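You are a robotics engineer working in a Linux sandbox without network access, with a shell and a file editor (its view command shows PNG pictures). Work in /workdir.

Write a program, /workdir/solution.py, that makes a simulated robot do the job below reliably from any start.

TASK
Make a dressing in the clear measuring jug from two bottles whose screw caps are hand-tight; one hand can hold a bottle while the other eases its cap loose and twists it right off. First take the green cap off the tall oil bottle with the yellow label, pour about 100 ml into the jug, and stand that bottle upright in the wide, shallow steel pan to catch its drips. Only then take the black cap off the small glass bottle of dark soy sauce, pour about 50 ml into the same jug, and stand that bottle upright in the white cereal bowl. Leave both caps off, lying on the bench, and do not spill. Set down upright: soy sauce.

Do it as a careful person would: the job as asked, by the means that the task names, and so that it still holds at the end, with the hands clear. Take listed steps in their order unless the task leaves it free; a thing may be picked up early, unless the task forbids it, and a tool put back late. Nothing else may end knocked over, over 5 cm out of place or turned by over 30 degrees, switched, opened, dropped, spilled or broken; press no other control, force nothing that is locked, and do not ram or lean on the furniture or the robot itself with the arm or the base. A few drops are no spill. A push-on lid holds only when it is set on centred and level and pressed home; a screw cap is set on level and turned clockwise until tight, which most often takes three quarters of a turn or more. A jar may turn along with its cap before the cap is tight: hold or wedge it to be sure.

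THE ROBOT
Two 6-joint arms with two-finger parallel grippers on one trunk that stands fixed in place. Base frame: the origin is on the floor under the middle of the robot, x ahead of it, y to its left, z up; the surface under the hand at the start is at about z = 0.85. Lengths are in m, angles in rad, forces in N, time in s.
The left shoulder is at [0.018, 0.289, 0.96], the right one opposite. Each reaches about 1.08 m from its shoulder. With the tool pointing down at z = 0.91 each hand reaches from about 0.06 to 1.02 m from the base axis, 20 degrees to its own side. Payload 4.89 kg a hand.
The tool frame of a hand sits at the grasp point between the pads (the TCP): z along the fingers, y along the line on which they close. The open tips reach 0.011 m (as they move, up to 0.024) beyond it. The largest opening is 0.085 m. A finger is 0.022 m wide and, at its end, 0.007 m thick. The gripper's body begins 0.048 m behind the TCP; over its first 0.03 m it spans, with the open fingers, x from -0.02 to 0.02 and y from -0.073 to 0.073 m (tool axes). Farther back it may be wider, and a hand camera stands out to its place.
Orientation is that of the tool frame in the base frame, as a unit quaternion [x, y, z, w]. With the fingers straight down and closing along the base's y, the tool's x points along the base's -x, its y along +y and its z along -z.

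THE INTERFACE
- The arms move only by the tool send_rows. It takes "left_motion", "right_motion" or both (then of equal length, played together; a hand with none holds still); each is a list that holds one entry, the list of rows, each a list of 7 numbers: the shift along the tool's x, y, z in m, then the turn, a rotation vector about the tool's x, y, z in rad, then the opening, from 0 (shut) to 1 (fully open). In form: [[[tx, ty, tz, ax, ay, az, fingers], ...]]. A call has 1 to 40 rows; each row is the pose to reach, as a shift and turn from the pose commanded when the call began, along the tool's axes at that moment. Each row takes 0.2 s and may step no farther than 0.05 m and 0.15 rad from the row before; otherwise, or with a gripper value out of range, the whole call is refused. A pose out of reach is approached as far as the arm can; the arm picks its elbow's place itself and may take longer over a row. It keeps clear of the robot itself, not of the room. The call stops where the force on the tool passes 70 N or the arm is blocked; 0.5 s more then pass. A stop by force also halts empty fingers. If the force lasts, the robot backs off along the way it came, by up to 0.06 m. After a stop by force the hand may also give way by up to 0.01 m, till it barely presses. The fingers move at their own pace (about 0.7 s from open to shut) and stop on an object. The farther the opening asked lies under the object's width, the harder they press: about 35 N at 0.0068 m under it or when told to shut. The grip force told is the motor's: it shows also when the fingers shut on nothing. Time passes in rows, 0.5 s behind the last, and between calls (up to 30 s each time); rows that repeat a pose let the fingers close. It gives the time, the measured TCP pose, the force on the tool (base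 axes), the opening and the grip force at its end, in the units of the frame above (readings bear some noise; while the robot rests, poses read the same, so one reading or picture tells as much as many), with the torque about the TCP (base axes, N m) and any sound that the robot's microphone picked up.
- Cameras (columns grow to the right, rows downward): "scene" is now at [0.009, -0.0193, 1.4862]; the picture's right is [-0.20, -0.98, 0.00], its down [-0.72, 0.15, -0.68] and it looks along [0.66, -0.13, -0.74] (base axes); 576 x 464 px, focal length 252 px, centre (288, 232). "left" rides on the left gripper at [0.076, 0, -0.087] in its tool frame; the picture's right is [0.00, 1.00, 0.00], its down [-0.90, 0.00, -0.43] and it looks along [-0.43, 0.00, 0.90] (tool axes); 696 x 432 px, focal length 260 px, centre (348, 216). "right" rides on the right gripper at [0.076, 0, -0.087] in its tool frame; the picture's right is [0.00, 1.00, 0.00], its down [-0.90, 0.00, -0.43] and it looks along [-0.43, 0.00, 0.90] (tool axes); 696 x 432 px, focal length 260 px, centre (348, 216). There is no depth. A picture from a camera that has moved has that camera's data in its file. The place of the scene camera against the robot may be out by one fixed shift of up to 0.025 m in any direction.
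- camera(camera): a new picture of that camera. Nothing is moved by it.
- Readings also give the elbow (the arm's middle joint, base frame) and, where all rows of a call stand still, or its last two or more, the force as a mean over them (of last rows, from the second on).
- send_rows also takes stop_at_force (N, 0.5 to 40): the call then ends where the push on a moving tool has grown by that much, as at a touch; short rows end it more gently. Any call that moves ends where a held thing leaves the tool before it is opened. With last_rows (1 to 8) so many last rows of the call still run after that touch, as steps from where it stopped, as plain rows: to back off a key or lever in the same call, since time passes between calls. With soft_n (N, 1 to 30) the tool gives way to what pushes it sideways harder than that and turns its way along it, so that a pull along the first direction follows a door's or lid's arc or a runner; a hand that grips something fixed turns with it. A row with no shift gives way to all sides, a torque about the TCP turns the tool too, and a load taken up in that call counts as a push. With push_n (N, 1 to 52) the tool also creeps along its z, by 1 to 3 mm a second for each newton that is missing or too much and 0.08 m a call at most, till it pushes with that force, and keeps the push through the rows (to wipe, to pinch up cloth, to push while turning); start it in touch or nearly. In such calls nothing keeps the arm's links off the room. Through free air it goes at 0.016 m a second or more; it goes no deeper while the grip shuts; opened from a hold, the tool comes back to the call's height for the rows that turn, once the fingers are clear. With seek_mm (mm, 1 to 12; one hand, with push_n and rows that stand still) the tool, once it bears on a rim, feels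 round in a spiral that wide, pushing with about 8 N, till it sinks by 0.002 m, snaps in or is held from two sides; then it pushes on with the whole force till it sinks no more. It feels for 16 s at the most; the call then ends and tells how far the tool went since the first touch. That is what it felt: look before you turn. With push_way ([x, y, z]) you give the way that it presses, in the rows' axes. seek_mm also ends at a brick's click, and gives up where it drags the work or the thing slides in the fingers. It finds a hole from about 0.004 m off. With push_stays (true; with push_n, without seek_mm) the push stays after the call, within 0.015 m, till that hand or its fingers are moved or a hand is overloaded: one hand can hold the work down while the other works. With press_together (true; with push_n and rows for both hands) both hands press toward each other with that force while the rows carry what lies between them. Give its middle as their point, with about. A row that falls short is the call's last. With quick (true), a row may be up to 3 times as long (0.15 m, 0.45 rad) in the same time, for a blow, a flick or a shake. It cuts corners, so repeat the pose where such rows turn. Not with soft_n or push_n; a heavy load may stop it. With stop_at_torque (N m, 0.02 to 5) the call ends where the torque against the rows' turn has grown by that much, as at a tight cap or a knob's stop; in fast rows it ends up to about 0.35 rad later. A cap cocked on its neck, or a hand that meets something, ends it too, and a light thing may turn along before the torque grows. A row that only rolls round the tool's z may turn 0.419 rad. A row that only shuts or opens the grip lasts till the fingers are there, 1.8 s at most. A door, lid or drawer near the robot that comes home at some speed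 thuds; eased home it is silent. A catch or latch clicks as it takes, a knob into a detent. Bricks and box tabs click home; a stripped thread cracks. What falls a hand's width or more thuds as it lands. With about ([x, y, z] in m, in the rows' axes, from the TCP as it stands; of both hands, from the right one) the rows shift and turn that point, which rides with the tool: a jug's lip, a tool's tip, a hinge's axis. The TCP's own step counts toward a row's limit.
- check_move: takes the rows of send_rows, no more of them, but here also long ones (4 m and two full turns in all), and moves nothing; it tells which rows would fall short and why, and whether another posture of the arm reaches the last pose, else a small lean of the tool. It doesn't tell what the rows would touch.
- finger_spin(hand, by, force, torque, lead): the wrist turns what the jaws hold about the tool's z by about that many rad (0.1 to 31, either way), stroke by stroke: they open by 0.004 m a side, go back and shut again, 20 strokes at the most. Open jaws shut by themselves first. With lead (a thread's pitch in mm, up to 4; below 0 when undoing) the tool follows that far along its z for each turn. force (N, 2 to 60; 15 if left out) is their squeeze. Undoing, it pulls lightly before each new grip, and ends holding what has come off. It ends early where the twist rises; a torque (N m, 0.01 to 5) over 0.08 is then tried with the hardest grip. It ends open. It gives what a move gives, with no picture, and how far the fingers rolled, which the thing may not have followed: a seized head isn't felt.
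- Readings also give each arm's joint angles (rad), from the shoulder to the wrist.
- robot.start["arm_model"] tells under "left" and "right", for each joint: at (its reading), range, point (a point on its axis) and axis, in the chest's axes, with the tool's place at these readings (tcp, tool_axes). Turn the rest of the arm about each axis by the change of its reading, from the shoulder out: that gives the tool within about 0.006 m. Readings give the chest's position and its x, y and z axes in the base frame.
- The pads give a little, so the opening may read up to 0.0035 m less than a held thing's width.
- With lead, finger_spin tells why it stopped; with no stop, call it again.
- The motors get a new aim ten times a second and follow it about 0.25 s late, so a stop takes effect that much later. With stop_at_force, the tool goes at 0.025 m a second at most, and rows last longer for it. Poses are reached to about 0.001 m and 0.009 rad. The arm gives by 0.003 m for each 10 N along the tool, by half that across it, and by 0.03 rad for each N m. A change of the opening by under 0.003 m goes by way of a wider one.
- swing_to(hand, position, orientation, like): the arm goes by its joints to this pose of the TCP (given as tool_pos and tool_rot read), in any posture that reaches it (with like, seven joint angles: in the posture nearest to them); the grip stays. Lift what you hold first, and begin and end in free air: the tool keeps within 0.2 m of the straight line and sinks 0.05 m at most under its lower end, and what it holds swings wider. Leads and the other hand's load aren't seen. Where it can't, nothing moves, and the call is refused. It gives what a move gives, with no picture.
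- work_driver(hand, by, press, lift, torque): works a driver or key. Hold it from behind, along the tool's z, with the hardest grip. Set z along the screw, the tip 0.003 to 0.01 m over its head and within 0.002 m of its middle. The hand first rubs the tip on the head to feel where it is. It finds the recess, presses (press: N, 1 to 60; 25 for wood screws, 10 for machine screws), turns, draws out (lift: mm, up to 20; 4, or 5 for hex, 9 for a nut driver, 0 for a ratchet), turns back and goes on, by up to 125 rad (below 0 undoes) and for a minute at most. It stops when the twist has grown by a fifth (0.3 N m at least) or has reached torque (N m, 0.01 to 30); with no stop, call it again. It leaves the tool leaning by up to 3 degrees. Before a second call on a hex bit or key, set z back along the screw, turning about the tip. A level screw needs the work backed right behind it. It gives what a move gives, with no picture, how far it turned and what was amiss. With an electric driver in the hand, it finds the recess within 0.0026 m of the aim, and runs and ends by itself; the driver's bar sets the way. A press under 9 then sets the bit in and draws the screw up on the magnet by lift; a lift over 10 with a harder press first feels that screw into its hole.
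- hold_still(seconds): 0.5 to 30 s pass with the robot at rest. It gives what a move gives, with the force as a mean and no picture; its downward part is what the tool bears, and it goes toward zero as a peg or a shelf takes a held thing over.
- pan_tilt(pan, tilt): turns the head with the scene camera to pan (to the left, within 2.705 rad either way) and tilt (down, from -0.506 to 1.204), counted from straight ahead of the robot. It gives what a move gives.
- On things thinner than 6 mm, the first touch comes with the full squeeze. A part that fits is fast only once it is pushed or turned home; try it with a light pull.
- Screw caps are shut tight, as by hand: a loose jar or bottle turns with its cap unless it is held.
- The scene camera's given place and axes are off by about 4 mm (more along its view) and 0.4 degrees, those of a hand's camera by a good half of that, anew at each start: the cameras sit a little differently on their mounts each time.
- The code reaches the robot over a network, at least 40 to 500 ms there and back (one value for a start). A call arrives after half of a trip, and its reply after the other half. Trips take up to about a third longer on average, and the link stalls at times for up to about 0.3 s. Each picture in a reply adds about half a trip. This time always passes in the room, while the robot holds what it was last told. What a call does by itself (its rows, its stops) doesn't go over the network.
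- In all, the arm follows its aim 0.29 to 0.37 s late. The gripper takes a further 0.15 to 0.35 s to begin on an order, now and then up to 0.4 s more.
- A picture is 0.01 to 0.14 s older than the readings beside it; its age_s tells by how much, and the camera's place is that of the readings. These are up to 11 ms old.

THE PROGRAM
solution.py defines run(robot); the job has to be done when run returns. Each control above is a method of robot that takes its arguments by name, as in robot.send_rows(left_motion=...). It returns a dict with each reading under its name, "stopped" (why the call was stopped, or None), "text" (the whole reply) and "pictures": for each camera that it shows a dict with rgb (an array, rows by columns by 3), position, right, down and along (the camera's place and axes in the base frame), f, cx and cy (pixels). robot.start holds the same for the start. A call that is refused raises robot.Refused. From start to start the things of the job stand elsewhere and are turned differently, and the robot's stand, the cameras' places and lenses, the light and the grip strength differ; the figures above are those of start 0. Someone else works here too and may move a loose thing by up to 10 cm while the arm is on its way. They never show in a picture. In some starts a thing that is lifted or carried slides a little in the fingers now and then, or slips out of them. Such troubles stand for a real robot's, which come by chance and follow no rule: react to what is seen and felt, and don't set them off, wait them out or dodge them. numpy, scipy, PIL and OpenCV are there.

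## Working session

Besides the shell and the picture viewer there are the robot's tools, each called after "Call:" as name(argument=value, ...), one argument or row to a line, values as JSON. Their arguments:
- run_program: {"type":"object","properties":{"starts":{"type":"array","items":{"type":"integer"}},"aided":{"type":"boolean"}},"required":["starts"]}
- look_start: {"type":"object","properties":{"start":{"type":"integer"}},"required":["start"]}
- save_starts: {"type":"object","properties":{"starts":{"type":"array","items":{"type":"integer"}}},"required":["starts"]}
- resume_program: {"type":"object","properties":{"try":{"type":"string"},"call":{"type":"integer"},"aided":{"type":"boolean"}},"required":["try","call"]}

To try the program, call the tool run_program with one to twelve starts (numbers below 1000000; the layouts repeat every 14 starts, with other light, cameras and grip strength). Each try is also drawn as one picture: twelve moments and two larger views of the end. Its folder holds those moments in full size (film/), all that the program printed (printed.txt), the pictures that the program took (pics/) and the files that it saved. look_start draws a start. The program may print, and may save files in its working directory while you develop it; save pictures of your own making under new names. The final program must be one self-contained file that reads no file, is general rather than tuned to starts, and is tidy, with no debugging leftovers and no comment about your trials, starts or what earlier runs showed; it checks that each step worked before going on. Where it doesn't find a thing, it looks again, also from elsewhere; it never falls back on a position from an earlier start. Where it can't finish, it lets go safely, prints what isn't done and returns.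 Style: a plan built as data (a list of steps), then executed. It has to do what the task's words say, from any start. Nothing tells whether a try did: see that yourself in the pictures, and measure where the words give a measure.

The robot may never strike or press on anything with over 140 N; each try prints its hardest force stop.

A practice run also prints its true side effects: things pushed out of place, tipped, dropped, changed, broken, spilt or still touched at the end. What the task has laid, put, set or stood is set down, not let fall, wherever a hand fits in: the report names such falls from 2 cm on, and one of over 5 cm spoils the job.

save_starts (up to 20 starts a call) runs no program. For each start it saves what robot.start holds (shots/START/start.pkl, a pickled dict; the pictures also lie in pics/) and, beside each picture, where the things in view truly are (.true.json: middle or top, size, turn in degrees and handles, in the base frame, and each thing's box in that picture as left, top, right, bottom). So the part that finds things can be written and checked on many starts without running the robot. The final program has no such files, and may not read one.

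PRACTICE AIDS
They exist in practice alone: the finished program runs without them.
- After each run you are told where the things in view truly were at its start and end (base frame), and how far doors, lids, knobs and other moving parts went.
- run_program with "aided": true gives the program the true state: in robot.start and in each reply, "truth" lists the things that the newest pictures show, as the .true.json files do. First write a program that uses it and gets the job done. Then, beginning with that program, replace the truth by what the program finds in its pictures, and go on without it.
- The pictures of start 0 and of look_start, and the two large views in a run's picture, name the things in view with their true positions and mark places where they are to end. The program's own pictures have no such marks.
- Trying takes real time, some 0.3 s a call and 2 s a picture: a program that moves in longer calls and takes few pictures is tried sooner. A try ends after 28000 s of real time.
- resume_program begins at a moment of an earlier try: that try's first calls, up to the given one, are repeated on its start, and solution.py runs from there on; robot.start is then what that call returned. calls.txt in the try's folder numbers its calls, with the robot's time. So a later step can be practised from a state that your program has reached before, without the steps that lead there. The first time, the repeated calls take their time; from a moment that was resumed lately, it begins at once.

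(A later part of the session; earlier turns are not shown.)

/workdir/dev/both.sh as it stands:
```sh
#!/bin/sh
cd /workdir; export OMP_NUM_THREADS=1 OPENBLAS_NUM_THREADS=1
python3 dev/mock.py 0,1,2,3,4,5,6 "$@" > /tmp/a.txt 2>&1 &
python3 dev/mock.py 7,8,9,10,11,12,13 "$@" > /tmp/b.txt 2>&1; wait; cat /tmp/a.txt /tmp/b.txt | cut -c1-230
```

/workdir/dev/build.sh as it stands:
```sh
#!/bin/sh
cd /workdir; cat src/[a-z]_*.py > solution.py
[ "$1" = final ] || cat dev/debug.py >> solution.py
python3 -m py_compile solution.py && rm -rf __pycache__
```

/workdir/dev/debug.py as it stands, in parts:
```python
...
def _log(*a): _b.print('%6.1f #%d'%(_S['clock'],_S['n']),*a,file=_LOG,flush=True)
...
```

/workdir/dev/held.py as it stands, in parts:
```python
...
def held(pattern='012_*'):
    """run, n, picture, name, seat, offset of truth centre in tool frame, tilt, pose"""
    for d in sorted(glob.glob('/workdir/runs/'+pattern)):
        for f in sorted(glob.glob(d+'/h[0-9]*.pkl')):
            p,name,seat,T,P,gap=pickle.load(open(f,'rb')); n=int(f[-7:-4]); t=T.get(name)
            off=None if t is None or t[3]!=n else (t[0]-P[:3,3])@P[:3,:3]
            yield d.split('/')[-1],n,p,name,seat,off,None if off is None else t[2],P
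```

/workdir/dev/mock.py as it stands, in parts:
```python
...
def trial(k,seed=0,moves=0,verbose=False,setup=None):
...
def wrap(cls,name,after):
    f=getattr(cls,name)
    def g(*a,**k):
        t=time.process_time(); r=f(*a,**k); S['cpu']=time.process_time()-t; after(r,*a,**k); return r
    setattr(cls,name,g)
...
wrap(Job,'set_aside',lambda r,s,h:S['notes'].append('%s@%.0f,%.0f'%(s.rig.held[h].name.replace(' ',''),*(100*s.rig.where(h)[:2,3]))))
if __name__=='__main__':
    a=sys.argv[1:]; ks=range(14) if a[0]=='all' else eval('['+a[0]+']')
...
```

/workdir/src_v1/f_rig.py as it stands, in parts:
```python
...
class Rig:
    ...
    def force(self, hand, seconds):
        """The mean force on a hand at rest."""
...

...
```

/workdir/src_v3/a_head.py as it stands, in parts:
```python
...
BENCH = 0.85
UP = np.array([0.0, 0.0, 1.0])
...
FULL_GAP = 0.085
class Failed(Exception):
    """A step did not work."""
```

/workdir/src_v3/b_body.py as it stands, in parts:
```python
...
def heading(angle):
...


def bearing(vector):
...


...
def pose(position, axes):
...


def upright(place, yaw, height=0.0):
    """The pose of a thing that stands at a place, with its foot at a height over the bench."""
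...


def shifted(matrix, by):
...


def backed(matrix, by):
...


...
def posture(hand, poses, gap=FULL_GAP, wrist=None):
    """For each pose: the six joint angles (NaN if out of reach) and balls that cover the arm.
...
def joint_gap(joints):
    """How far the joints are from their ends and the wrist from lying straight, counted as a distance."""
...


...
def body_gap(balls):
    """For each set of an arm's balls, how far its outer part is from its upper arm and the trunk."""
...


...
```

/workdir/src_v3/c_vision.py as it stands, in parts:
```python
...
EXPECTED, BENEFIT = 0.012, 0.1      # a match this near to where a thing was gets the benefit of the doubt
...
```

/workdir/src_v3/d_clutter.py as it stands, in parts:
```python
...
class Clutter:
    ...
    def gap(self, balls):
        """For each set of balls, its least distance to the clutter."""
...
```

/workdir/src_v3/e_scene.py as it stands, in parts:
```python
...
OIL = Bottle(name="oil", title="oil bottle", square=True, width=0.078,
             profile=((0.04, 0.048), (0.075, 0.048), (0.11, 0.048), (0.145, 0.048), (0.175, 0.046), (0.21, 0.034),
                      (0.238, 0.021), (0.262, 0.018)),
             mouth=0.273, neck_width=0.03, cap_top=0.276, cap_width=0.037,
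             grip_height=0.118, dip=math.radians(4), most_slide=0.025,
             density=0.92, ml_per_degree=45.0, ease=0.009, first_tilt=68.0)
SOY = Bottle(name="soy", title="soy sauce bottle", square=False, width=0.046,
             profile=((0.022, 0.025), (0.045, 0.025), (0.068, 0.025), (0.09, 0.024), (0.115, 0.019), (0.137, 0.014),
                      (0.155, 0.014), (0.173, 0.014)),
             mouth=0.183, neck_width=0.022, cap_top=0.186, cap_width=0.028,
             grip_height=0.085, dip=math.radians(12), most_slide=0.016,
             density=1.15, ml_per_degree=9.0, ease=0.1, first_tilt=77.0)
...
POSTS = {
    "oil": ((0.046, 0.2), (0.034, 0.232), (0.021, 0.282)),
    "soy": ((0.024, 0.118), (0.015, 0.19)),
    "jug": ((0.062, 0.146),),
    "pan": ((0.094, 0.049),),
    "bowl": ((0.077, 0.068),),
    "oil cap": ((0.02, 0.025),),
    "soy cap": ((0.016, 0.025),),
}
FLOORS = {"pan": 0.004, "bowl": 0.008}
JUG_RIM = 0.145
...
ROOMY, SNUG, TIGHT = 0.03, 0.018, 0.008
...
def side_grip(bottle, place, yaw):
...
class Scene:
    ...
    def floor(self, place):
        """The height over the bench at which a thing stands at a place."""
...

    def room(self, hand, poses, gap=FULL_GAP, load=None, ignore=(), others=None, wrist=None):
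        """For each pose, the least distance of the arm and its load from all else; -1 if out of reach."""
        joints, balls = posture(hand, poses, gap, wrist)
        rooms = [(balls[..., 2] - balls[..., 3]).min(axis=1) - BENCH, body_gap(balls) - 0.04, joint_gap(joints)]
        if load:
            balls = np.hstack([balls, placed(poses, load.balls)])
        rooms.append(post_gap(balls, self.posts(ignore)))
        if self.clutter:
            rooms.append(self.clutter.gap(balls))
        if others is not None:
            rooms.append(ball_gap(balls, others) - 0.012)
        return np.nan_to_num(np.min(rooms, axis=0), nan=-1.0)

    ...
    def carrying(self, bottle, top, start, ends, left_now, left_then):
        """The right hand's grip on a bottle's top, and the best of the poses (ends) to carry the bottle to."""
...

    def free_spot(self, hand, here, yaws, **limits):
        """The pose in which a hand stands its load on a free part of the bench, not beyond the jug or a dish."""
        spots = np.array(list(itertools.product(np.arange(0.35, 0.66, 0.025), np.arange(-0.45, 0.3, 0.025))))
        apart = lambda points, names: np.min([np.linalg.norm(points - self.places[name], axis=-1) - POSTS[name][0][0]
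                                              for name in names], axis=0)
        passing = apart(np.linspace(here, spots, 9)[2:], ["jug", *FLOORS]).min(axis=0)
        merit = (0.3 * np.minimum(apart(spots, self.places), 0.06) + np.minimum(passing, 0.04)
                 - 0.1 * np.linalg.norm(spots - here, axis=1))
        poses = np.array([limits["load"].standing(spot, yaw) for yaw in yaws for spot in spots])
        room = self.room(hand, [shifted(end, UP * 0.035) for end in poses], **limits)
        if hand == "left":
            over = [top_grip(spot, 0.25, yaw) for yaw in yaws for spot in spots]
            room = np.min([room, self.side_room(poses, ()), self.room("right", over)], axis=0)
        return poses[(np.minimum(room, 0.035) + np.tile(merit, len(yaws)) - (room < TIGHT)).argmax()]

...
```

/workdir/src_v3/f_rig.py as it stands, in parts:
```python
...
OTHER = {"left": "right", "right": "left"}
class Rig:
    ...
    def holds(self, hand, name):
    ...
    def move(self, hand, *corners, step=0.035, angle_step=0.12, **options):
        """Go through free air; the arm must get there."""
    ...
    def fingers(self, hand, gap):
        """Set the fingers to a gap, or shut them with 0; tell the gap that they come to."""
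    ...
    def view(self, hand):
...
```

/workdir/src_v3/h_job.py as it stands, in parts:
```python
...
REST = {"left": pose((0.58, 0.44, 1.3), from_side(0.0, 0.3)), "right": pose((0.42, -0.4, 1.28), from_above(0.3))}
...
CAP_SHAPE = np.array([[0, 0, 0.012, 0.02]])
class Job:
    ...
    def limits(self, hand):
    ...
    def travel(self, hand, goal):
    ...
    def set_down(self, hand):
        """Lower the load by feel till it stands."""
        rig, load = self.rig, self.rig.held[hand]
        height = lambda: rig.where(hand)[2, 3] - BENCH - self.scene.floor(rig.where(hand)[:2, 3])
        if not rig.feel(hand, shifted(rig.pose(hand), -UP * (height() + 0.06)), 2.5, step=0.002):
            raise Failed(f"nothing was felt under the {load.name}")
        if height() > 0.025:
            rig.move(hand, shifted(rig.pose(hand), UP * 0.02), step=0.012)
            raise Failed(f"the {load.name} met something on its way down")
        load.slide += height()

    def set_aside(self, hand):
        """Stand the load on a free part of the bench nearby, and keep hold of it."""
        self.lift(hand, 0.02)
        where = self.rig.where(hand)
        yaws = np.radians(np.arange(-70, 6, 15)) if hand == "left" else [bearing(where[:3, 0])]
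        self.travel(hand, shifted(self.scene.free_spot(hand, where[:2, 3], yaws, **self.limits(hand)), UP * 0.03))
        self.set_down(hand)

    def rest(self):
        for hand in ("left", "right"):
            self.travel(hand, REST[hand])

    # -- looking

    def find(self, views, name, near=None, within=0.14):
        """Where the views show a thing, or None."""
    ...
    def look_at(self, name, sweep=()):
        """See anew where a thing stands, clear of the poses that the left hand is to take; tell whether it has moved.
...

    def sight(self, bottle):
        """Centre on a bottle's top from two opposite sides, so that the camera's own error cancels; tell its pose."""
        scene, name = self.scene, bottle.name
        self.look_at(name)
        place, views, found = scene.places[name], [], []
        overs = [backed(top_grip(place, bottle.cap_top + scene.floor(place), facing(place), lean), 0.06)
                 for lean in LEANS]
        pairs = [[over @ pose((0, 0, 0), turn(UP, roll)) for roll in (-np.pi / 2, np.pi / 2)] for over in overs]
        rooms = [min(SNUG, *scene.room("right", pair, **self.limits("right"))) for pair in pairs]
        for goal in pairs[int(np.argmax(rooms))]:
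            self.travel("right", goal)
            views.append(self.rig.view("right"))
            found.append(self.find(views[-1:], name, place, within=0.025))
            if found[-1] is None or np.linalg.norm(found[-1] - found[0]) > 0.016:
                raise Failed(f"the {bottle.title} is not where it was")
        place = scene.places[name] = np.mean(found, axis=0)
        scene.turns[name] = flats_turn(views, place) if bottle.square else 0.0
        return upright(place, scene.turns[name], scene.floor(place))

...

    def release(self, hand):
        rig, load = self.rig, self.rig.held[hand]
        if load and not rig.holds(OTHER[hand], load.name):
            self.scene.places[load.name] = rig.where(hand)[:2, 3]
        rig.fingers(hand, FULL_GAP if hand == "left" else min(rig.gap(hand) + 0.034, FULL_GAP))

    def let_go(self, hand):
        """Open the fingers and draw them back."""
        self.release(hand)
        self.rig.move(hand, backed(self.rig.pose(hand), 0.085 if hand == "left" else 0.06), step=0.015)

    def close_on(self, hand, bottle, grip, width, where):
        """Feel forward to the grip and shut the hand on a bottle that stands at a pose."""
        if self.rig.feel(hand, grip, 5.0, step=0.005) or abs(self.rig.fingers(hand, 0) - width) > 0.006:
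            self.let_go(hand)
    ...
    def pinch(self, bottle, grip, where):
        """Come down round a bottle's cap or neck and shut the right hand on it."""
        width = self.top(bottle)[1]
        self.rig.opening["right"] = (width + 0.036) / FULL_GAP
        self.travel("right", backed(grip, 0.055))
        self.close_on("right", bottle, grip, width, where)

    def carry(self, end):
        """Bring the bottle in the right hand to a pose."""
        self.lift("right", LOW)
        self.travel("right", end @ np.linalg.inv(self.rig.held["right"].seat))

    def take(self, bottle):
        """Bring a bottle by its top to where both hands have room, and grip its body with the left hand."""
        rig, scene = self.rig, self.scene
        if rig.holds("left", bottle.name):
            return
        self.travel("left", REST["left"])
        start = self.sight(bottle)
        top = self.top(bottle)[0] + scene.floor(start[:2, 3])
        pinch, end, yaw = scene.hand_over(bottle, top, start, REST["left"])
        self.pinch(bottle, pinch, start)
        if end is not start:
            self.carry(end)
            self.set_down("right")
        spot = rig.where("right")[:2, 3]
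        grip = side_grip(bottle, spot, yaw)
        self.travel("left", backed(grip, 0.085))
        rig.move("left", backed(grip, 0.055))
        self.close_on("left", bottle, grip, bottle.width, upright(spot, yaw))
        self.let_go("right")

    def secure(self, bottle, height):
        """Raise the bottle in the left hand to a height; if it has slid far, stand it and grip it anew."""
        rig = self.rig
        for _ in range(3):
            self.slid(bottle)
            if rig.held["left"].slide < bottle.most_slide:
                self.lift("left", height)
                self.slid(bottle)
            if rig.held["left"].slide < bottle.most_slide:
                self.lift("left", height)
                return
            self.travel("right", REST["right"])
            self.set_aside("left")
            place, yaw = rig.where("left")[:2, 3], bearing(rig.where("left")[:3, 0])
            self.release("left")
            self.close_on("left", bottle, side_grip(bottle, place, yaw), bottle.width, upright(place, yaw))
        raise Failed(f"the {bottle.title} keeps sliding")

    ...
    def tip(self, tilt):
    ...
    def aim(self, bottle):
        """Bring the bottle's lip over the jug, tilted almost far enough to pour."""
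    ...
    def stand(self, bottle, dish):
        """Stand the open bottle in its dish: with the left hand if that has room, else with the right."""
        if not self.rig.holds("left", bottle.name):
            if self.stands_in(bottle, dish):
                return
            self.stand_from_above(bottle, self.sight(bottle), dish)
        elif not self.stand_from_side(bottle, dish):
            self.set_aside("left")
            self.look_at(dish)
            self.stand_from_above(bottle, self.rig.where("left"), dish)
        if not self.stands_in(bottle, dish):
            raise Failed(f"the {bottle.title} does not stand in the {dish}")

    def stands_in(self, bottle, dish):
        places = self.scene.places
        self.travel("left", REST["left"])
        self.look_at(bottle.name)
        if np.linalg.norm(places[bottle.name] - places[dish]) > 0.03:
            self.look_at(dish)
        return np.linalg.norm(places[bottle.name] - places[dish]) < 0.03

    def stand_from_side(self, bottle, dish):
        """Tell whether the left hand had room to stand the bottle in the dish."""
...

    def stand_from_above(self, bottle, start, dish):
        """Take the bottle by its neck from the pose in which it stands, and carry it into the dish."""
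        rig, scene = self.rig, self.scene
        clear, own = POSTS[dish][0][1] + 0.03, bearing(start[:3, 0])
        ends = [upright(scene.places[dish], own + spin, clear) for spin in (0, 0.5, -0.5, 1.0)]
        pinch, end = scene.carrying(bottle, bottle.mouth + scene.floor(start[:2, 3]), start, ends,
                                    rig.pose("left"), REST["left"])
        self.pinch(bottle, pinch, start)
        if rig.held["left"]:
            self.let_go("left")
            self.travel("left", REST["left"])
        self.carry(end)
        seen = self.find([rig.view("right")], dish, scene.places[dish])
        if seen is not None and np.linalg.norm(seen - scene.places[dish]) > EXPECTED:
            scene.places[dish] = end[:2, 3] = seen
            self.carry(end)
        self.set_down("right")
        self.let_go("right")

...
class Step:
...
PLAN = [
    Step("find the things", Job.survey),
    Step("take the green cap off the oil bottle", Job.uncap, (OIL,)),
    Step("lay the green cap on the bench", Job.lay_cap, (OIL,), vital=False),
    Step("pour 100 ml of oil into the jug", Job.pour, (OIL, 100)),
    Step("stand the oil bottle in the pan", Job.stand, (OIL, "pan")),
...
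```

```bash
cd /workdir; python3 - <<'E'
def sub(path, old, new):
    s=open(path).read(); assert s.count(old)==1,(path,old,s.count(old)); open(path,'w').write(s.replace(old,new))
S='src/e_scene.py'; J='src/h_job.py'
sub(S,'''ignore=(), others=None, wrist=None):
        """For each pose, the least distance of the arm and its load from all else; -1 if out of reach."""
        joints, balls = posture(hand, poses, gap, wrist)
        rooms = [(balls[..., 2] - balls[..., 3]).min(axis=1) - BENCH, body_gap(balls) - 0.04, joint_gap(joints)]''',
'''ignore=(), others=None, wrist=None, bench=BENCH):
        """For each pose, the least distance of the arm and its load from all else; -1 if out of reach."""
        joints, balls = posture(hand, poses, gap, wrist)
        rooms = [(balls[..., 2] - balls[..., 3]).min(axis=1) - bench, body_gap(balls) - 0.04, joint_gap(joints)]''')
sub(S,'''        room = self.room(hand, [shifted(end, UP * 0.035) for end in poses], **limits)
''','''        room = self.room(hand, poses, **dict(limits, gap=limits["gap"] + 0.034, bench=BENCH - 0.035))
''')
sub(S,'''        return poses[(np.minimum(room, 0.035) + np.tile(merit, len(yaws)) - (room < TIGHT)).argmax()]''',
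'''        return poses[(2 * np.minimum(room, ROOMY) + np.tile(merit, len(yaws)) - (room < TIGHT)).argmax()]''')
sub(S,'''    "soy cap": ((0.016, 0.025),),
''','''    "soy cap": ((0.016, 0.025),),
    "obstacle": ((0.05, 0.03),),
''')
sub(J,'''        if height() > 0.025:
''','''        if height() > (0.025 if hand == "left" else 0.012):
''')
sub(J,'''        self.travel(hand, shifted(self.scene.free_spot(hand, where[:2, 3], yaws, **self.limits(hand)), UP * 0.03))
        self.set_down(hand)
''','''        self.travel(hand, shifted(self.scene.free_spot(hand, where[:2, 3], yaws, **self.limits(hand)), UP * 0.03))
        try:
            self.set_down(hand)
        except Failed:
            if self.rig.held[hand]:
                self.scene.places["obstacle"] = self.rig.where(hand)[:2, 3]
            raise
''')
sub(J,'''        spot = rig.where("right")[:2, 3]
        grip = side_grip(bottle, spot, yaw)
        self.travel("left", backed(grip, 0.085))
        rig.move("left", backed(grip, 0.055))
        self.close_on("left", bottle, grip, bottle.width, upright(spot, yaw))
        self.let_go("right")
''','''        self.clasp(bottle, rig.where("right")[:2, 3], yaw)
        self.let_go("right")

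    def regrip(self, bottle):
        """Stand the bottle on the bench, see how far ahead of the left hand it is, and grip it anew."""
        self.travel("right", REST["right"])
        self.set_aside("left")
        where = self.rig.where("left")
        self.let_go("left")
        self.look_at(bottle.name)
        self.travel("right", REST["right"])
        ahead, aside = (self.scene.places[bottle.name] - where[:2, 3]) @ where[:2, :2]
        if abs(aside) > EXPECTED:
            raise Failed(f"the {bottle.title} is not where it was")
        self.clasp(bottle, where[:2, 3] + ahead * where[:2, 0], bearing(where[:3, 0]))
''')
sub(J,'''    def carry(self, end):
''','''    def clasp(self, bottle, place, yaw):
        """Come up to a bottle from the side and shut the left hand round its body."""
        grip = side_grip(bottle, place, yaw)
        self.travel("left", backed(grip, 0.085))
        self.rig.move("left", backed(grip, 0.055))
        self.close_on("left", bottle, grip, bottle.width, upright(place, yaw))

    def carry(self, end):
''')
sub(J,'''            self.travel("right", REST["right"])
            self.set_aside("left")
            place, yaw = rig.where("left")[:2, 3], bearing(rig.where("left")[:3, 0])
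            self.release("left")
            self.close_on("left", bottle, side_grip(bottle, place, yaw), bottle.width, upright(place, yaw))
''','''            self.regrip(bottle)
''')
sub(J,'''    def release(self, hand):
        rig, load = self.rig, self.rig.held[hand]
        if load and not rig.holds(OTHER[hand], load.name):
            self.scene.places[load.name] = rig.where(hand)[:2, 3]
        rig.fingers(hand, FULL_GAP if hand == "left" else min(rig.gap(hand) + 0.034, FULL_GAP))

    def let_go(self, hand):
        """Open the fingers and draw them back."""
        self.release(hand)
        self.rig.move(hand, backed(self.rig.pose(hand), 0.085 if hand == "left" else 0.06), step=0.015)
''','''    def let_go(self, hand):
        """Open the fingers and draw them back."""
        rig, load = self.rig, self.rig.held[hand]
        if load and not rig.holds(OTHER[hand], load.name):
            self.scene.places[load.name] = rig.where(hand)[:2, 3]
        rig.fingers(hand, FULL_GAP if hand == "left" else min(rig.gap(hand) + 0.034, FULL_GAP))
        rig.move(hand, backed(rig.pose(hand), 0.085 if hand == "left" else 0.06), step=0.015)
''')
sub(J,'''        if not self.rig.holds("left", bottle.name):
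            if self.stands_in(bottle, dish):
                return
            self.stand_from_above(bottle, self.sight(bottle), dish)
        elif not self.stand_from_side(bottle, dish):
            self.set_aside("left")
            self.look_at(dish)
            self.stand_from_above(bottle, self.rig.where("left"), dish)
''','''        if not self.rig.holds("left", bottle.name) and self.stands_in(bottle, dish):
            return
        self.take(bottle)
        if not self.stand_from_side(bottle, dish):
            self.stand_from_above(bottle, dish)
''')
sub(J,'''        places = self.scene.places
        self.travel("left", REST["left"])
        self.look_at(bottle.name)
        if np.linalg.norm(places[bottle.name] - places[dish]) > 0.03:
            self.look_at(dish)
        return np.linalg.norm(places[bottle.name] - places[dish]) < 0.03
''','''        apart = lambda: np.linalg.norm(self.scene.places[bottle.name] - self.scene.places[dish])
        self.travel("left", REST["left"])
        self.look_at(bottle.name)
        if apart() > 0.02:
            self.look_at(dish)
        return apart() < POSTS[dish][0][0] / 2
''')
sub(J,'''    def stand_from_above(self, bottle, start, dish):
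        """Take the bottle by its neck from the pose in which it stands, and carry it into the dish."""
        rig, scene = self.rig, self.scene
        clear, own''','''    def stand_from_above(self, bottle, dish):
        """Pass the bottle to the right hand, which carries it by its neck into the dish."""
        rig, scene = self.rig, self.scene
        self.set_aside("left")
        self.look_at(dish)
        start = rig.where("left")
        clear, own''')
sub(J,'''        pinch, end = scene.carrying(bottle, bottle.mouth + scene.floor(start[:2, 3]), start, ends,
                                    rig.pose("left"), REST["left"])
        self.pinch(bottle, pinch, start)
        if rig.held["left"]:
            self.let_go("left")
            self.travel("left", REST["left"])
''','''        pinch, end = scene.carrying(bottle, bottle.mouth, start, ends, rig.pose("left"), REST["left"])
        self.pinch(bottle, pinch, start)
        self.let_go("left")
        self.travel("left", REST["left"])
''')
s=open('dev/mock.py').read()
if 'free_spot' not in s:
    s=s.replace("if __name__=='__main__':","wrap(Scene,'free_spot',lambda r,s,h,*a,**k:S['notes'].append('r%.0f'%(1000*s.room(h,[r],**dict(k,gap=k['gap']+.034,bench=.815))[0])))\nif __name__=='__main__':")
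    open('dev/mock.py','w').write(s)
E
sh dev/build.sh; sh dev/both.sh "[0]" 0
```

```text
0 0 OK 979s cpu 7 ml 109 49  room 0.032 oil>57,-7/-20(L0)1s r31 oilcap@35,-15 p21/30 p21/30 soy>55,14/0(L0)1s r30 soycap@63,3 b-72/26 b-72/26
1 0 OK 990s cpu 8 ml 103 51  room 0.034 oil>66,-1/10(L0)1s r33 oilcap@38,-20 p-6/53 p-6/53 soy>51,17/0(L0)1s r35 soycap@63,8 b-63/45 b-63/45
2 0 OK 1000s cpu 9 ml 100 49  room 0.033 oil>60,2/0(L0)1s r34 oilcap@48,-15 p-12/54 p-12/54 soy>51,17/0(L0)1s r35 soycap@63,8 b-45/76 b-45/76
3 0 OK 942s cpu 7 ml 102 49  room 0.032 oil>54,2/-50(L0)1s r31 oilcap@50,-12 p-15/49 p-15/49 soy>42,-1/-30(L0)1s r31 soycap@35,-15 b-45/41 b-45/41
4 0 OK 972s cpu 10 ml 97 47  room 0.041 oil>62,9/-3(L0)1s r35 oilcap@65,-7 p12/50 p12/50 soy>51,23/10(L14)1s r32 soycap@60,13 b-63/22 b-63/22
5 0 OK 994s cpu 8 ml 93 50  room 0.031 oil>57,2/-10(L0)1s r31 oilcap@55,-30 p15/50 p15/50 soy>51,23/10(L0)1s r35 soycap@55,8 b-57/22 b-57/22
6 0 OK 891s cpu 9 ml 101 47  room 0.035 oil>54,5/-20(L0)1s r30 oilcap@37,-7 p3/57 p3/57 soy>51,23/10(L14)1s r32 soycap@60,13 b-57/51 b-57/51
7 0 OK 1006s cpu 8 ml 101 51  room 0.034 oil>60,5/-50(L0)1s r29 oilcap@45,-5 p6/52 p6/52 soy>51,14/0(L0)1s r39 soycap@60,3 b-66/11 r34 soy@60,-5
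8 0 OK 966s cpu 8 ml 97 48  room 0.031 oil>63,5/10(L14)1s r29 oilcap@40,-15 p45/40 p45/40 soy>51,23/10(L0)1s r32 soycap@60,13 b-60/45 b-60/45
9 0 OK 986s cpu 9 ml 101 54  room 0.032 oil>60,5/10(L0)1s r33 oilcap@60,-15 p9/52 p9/52 soy>51,23/10(L0)1s r32 soycap@60,13 b-48/49 b-48/49
10 0 OK 1067s cpu 8 ml 104 51  room 0.030 oil>60,5/0(L0)1s r27 oilcap@35,-10 p9/51 p9/51 soy>51,23/10(L0)1s r32 soycap@60,13 b-66/15 r52 soy@50,0
11 0 OK 962s cpu 9 ml 96 47  room 0.033 oil>51,-1/-20(L0)1s r36 oilcap@35,-15 p15/52 p15/52 soy>48,23/10(L0)1s r38 soycap@58,13 b-45/54 b-45/54
12 0 OK 943s cpu 8 ml 92 46  room 0.036 oil>60,2/-50(L0)1s r30 oilcap@40,-2 p-3/57 p-3/57 soy>51,17/0(L0)1s r35 soycap@63,8 b-87/22 b-87/22
13 0 OK 976s cpu 8 ml 96 48  room 0.032 oil>48,5/-20(L0)1s r39 oilcap@63,-7 p-27/47 p-27/47 soy>51,23/10(L0)1s r32 soycap@60,13 b-78/19 b-78/19
```

```bash
cd /workdir; python3 - <<'E'
def sub(path, old, new):
    s=open(path).read(); assert s.count(old)==1,(path,old,s.count(old)); open(path,'w').write(s.replace(old,new))
J='src/h_job.py'
sub(J,'''(0.025 if hand == "left" else 0.012)''','''(0.012 if load.shape is CAP_SHAPE else 0.025)''')
sub(J,'''    def sight(self, bottle):
''','''    def confirm(self, bottle, view, place):
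        """Make sure from a close view that a bottle still stands at a place; tell where exactly."""
        seen = self.find([view], bottle.name, place, within=0.025)
        if seen is None or np.linalg.norm(seen - place) > 0.016:
            raise Failed(f"the {bottle.title} is not where it was")
        return seen

    def sight(self, bottle):
''')
sub(J,'''            found.append(self.find(views[-1:], name, place, within=0.025))
            if found[-1] is None or np.linalg.norm(found[-1] - found[0]) > 0.016:
                raise Failed(f"the {bottle.title} is not where it was")
''','''            found.append(self.confirm(bottle, views[-1], found[0] if found else place))
''')
sub(J,'''        self.travel("right", backed(grip, 0.055))
        self.close_on("right"''','''        self.travel("right", backed(grip, 0.055))
        if not self.rig.held["left"]:
            self.confirm(bottle, self.rig.view("right"), where[:2, 3])
        self.close_on("right"''')
open('dev/force.py','w').write('''

# ======== practice-only: exercise the recovery code, with false beliefs in place of moved things ========
def _mislead(job,name):
    sc=job.scene; rng=_S['rng']; r=POSTS[name][0][0]
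    for _ in range(300):
        p=sc.places[name]+rng.uniform(.04,.1)*heading(rng.uniform(0,7))[:2]
        if p[0]>.27 and all(np.linalg.norm(p-q)>r+POSTS[o][0][0]+.025 for o,q in sc.places.items() if o!=name) and sc.clutter.gap(np.array([[[*p,.88,r]]]))[0]>0:
            _log('  > mislead',name,sc.places[name].round(3),'->',p.round(3)); sc.places[name]=p; return
def _drop(job,b):
    job.take(b); job.travel('right',REST['right']); job.set_aside('left'); job.let_go('left')
def _regrip(job,b):
    job.take(b); job.regrip(b); job.secure(b,.025)
def _aim(job,b):
    job.take(b); f=job.scene.pouring; once=[]
    def g(*a):
        if not once: once.append(1); _mislead(job,'jug')
        return f(*a)
    job.scene.pouring=g
    try: job.aim(b)
    finally: job.scene.pouring=f
    job.tip(0); job.tipped=None
_run2=run
def run(robot):
    rng=_S['rng']=np.random.default_rng(int(1e4*abs(robot.start['right_tool_pos'][0]))); P=list(PLAN); k=int(rng.integers(2)); _log('variant',k)
    M=lambda n:Step('mislead '+n,_mislead,(n,))
    A=[Step('regrip oil',_regrip,(OIL,)),Step('aim oil',_aim,(OIL,))] if k else [Step('drop oil',_drop,(OIL,)),M('oil')]
    B=[Step('drop soy',_drop,(SOY,)),M('soy')] if k else [Step('regrip soy',_regrip,(SOY,)),Step('aim soy',_aim,(SOY,))]
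    PLAN[:]=[P[0],M('oil'),P[1],P[2],*A,M('pan'),P[4],M('soy'),P[5],P[6],*B,M('bowl'),P[8],P[9]]
    _run2(robot)
''')
E
sh dev/build.sh; TROUBLE=1 sh dev/both.sh "[1,2]" 0
```

```text
0 1 OK 1016s cpu 9 ml 101 51  room 0.034 capslip movebowl@479>64,-16 the oil cap has slipped out of the right hand;
1 1 OK 1038s cpu 8 ml 103 49  room 0.036 capslip the oil cap has slipped out of the right hand;
2 1 OK 989s cpu 9 ml 103 51  room 0.033 movesoy@451>42,24
3 1 OK 997s cpu 7 ml 102 48  room 0.032 slideo13
4 1 OK 991s cpu 9 ml 103 52  room 0.064 capslip slides6 movejug@976>50,-28 the oil cap has slipped out of the right hand;
5 1 OK 957s cpu 8 ml 97 50  room 0.031
6 1 OK 991s cpu 8 ml 102 47  room 0.030 movesoy@61>49,24 capslip the oil cap has slipped out of the right hand;
0 2 OK 1040s cpu 14 ml 104 52  room 0.034 slideo33 slideo33 slides13 slides13
1 2 OK 924s cpu 9 ml 90 49  room 0.036 capslip movejug@145>46,-32 slides5 slides12 the oil cap has slipped out of the right hand;
2 2 OK 990s cpu 12 ml 103 47  room 0.033 capslip slides5 the soy cap has slipped out of the right hand;
3 2 OK 1000s cpu 9 ml 99 53  room 0.031
4 2 OK 1039s cpu 11 ml 102 50  room 0.036 slideo13 slides6
5 2 OK 1040s cpu 9 ml 100 49  room 0.033 movepan@150>66,23 movesoy@528>44,32 the soy sauce bottle is not where it was;
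6 2 OK 966s cpu 10 ml 105 50  room 0.039 capslip slides5 the oil cap has slipped out of the right hand;
7 1 OK 960s cpu 8 ml 102 51  room 0.031 slides8
8 1 OK 957s cpu 9 ml 99 48  room 0.031 slideo5 slideo13
9 1 OK 990s cpu 11 ml 101 47  room 0.031 slides33
10 1 OK 1090s cpu 10 ml 93 48  room 0.033 slides27 slides8 slides13 the soy met something on its way down;
11 1 OK 1034s cpu 9 ml 100 48  room 0.031 slideo6 movebowl@464>69,-29
12 1 OK 948s cpu 7 ml 102 49  room 0.036 slides5
13 1 OK 1000s cpu 9 ml 100 47  room 0.032 capslip the oil cap has slipped out of the right hand;
7 2 OK 978s cpu 9 ml 99 51  room 0.033 capslip slideo5 movebowl@464>75,-30 movesoy@468>29,18 the oil cap has slipped out of the right hand;
8 2 OK 1067s cpu 11 ml 99 49  room 0.031 capslip slideo8 slideo5 slides33 slides5 the oil cap has slipped out of the right hand; the soy met something on its way down;
9 2 OK 981s cpu 11 ml 99 48  room 0.032 slides13
10 2 OK 1068s cpu 10 ml 96 50  room 0.032 movebowl@57>68,-23 slides6
11 2 OK 1067s cpu 11 ml 99 51  room 0.034 slides33 slides33
12 2 OK 924s cpu 8 ml 100 47  room 0.033
13 2 OK 1013s cpu 9 ml 101 51  room 0.031 capslip slideo5 movesoy@482>40,30 movesoy@494>36,37 capslip the oil cap has slipped out of the right hand; the soy cap has slipped out of the right hand;
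```

```bash
cd /workdir; cat > /tmp/mf.py <<'E'
import sys; sys.argv=['x']; __name__='m'
exec(open('/workdir/dev/mock.py').read())
_S={}; _log=lambda *a:None; P0=list(PLAN)
exec(open('/workdir/dev/force.py').read().replace("int(1e4*abs(robot.start['right_tool_pos'][0]))","SEED"))
import os
for k in eval(os.environ['K']):
    SEED=k; PLAN[:]=P0; trial(k)
E
export OMP_NUM_THREADS=1; K="range(7)" python3 /tmp/mf.py > /tmp/a.txt 2>&1 & K="range(7,14)" python3 /tmp/mf.py > /tmp/b.txt 2>&1; wait; cat /tmp/a.txt /tmp/b.txt | cut -c1-330
```

```text
0 0 OK 462s cpu 10 ml 0 0  room 0.030 oil>57,-7/-20(L0)1s r31 oilcap@35,-15 r48 oil@58,-7 p15/45 p15/45 p21/30 p21/30 soy>55,14/0(L0)1s r31 soycap@63,3 r53 soy@55,15 soy>55,15/0(L0)1s b-72/27 b-72/27
1 0 OK 479s cpu 11 ml 0 0  room 0.031 oil>66,-1/10(L0)1s r33 oilcap@37,-20 r37 oil@65,0 oil>65,0/5(L0)1s p-6/53 p-6/53 soy>51,17/0(L0)1s r35 soycap@63,8 r80 soy@50,18 b-84/50 b-84/50 b-63/45 b-63/45
2 0 OK 478s cpu 12 ml 0 0  room 0.030 oil>60,2/0(L0)1s r34 oilcap@48,-15 r45 oil@60,3 p3/54 p3/54 p-12/53 p-12/53 soy>51,17/0(L0)1s r35 soycap@63,8 r56 soy@50,18 soy>50,18/0(L0)1s b-45/76 b-45/76
3 0 OK 490s cpu 13 ml 0 0  room 0.030 oil>54,2/-50(L0)1s r31 oilcap@50,-12 r38 oil@55,3 p-27/51 p-27/51 p-15/50 p-15/50 soy>42,-1/-30(L0)1s r31 soycap@35,-15 r91 soy@43,0 soy>43,0/-30(L0)1s b-45/43 b-45/43
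4 0 OK 484s cpu 12 ml 0 0  room 0.032 oil>61,9/-3(L0)1s r36 oilcap@65,-7 r75 oil@63,10 p3/51 p3/51 p15/58 p15/58 soy>51,23/10(L14)1s r32 soycap@60,13 r65 soy@53,23 soy>53,23/10(L0)1s b-66/21 b-66/21
5 0 OK 490s cpu 12 ml 0 0  room 0.030 oil>57,2/-10(L0)1s r31 oilcap@55,-30 r55 oil@58,3 p12/53 p12/53 p15/50 p15/50 soy>51,23/10(L0)1s r35 soycap@55,8 r65 soy@52,23 soy>52,23/10(L0)1s b-57/23 b-57/23
6 0 OK 486s cpu 12 ml 0 0  room 0.031 oil>54,5/-20(L0)1s r30 oilcap@38,-7 r33 oil@55,5 oil>54,5/-20(L0)1s p3/57 p3/57 soy>51,23/10(L14)2s r32 soycap@60,13 r65 soy@53,23 b-33/64 b-33/64 b-54/50 b-54/50
7 0 OK 501s cpu 12 ml 0 0  room 0.032 oil>60,5/-50(L0)1s r29 oilcap@45,-5 r68 oil@60,5 p3/55 p3/55 p6/54 p6/54 soy>51,14/0(L0)1s r39 soycap@60,3 r95 soy@50,15 soy>50,15/0(L0)1s b-66/11 r95 soy@50,15
8 0 OK 493s cpu 11 ml 0 0  room 0.031 oil>63,5/10(L14)1s r29 oilcap@40,-15 r42 oil@63,5 p33/31 p33/31 p45/40 p45/40 soy>51,23/10(L0)1s r32 soycap@60,13 r65 soy@53,23 soy>53,23/10(L0)1s b-57/44 b-57/44
9 0 OK 479s cpu 11 ml 0 0  room 0.033 oil>60,5/10(L0)1s r33 oilcap@60,-15 r49 oil@60,5 oil>60,5/5(L0)1s p9/52 p9/52 soy>51,23/10(L0)1s r32 soycap@60,13 r45 soy@53,23 b-69/33 b-69/33 b-51/50 b-51/50
10 0 OK 505s cpu 14 ml 0 0  room 0.031 oil>60,5/0(L0)1s r27 oilcap@35,-10 r47 oil@60,5 p-0/50 p-0/50 p9/51 p9/51 soy>51,23/10(L0)2s r32 soycap@60,13 r41 soy@53,23 soy>53,23/10(L0)1s b-66/16 r41 soy@52,23
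11 0 OK 488s cpu 13 ml 0 0  room 0.031 oil>51,-1/-20(L0)1s r36 oilcap@35,-15 r45 oil@50,0 oil>51,-1/-20(L0)1s p15/54 p15/54 soy>48,23/10(L0)1s r36 soycap@57,13 r56 soy@48,20 b-42/53 b-42/53 b-45/55 b-45/55
12 0 OK 480s cpu 12 ml 0 0  room 0.033 oil>60,2/-50(L0)1s r30 oilcap@40,-2 r61 oil@60,3 p-12/58 p-12/58 p-3/57 p-3/57 soy>51,17/0(L0)1s r35 soycap@63,8 r80 soy@50,18 soy>50,17/0(L0)1s b-87/22 b-87/22
13 0 OK 501s cpu 11 ml 0 0  room 0.030 oil>48,5/-20(L0)1s r39 oilcap@63,-7 r33 oil@48,5 p3/54 p3/54 p-27/47 p-27/47 soy>51,23/10(L0)1s r32 soycap@60,13 r49 soy@53,23 soy>53,23/10(L0)1s b-81/20 b-81/20
```

```bash
cd /workdir; sh dev/build.sh; cat dev/force.py >> solution.py; python3 -m py_compile solution.py && rm -rf __pycache__
```

```text
(no output)
```

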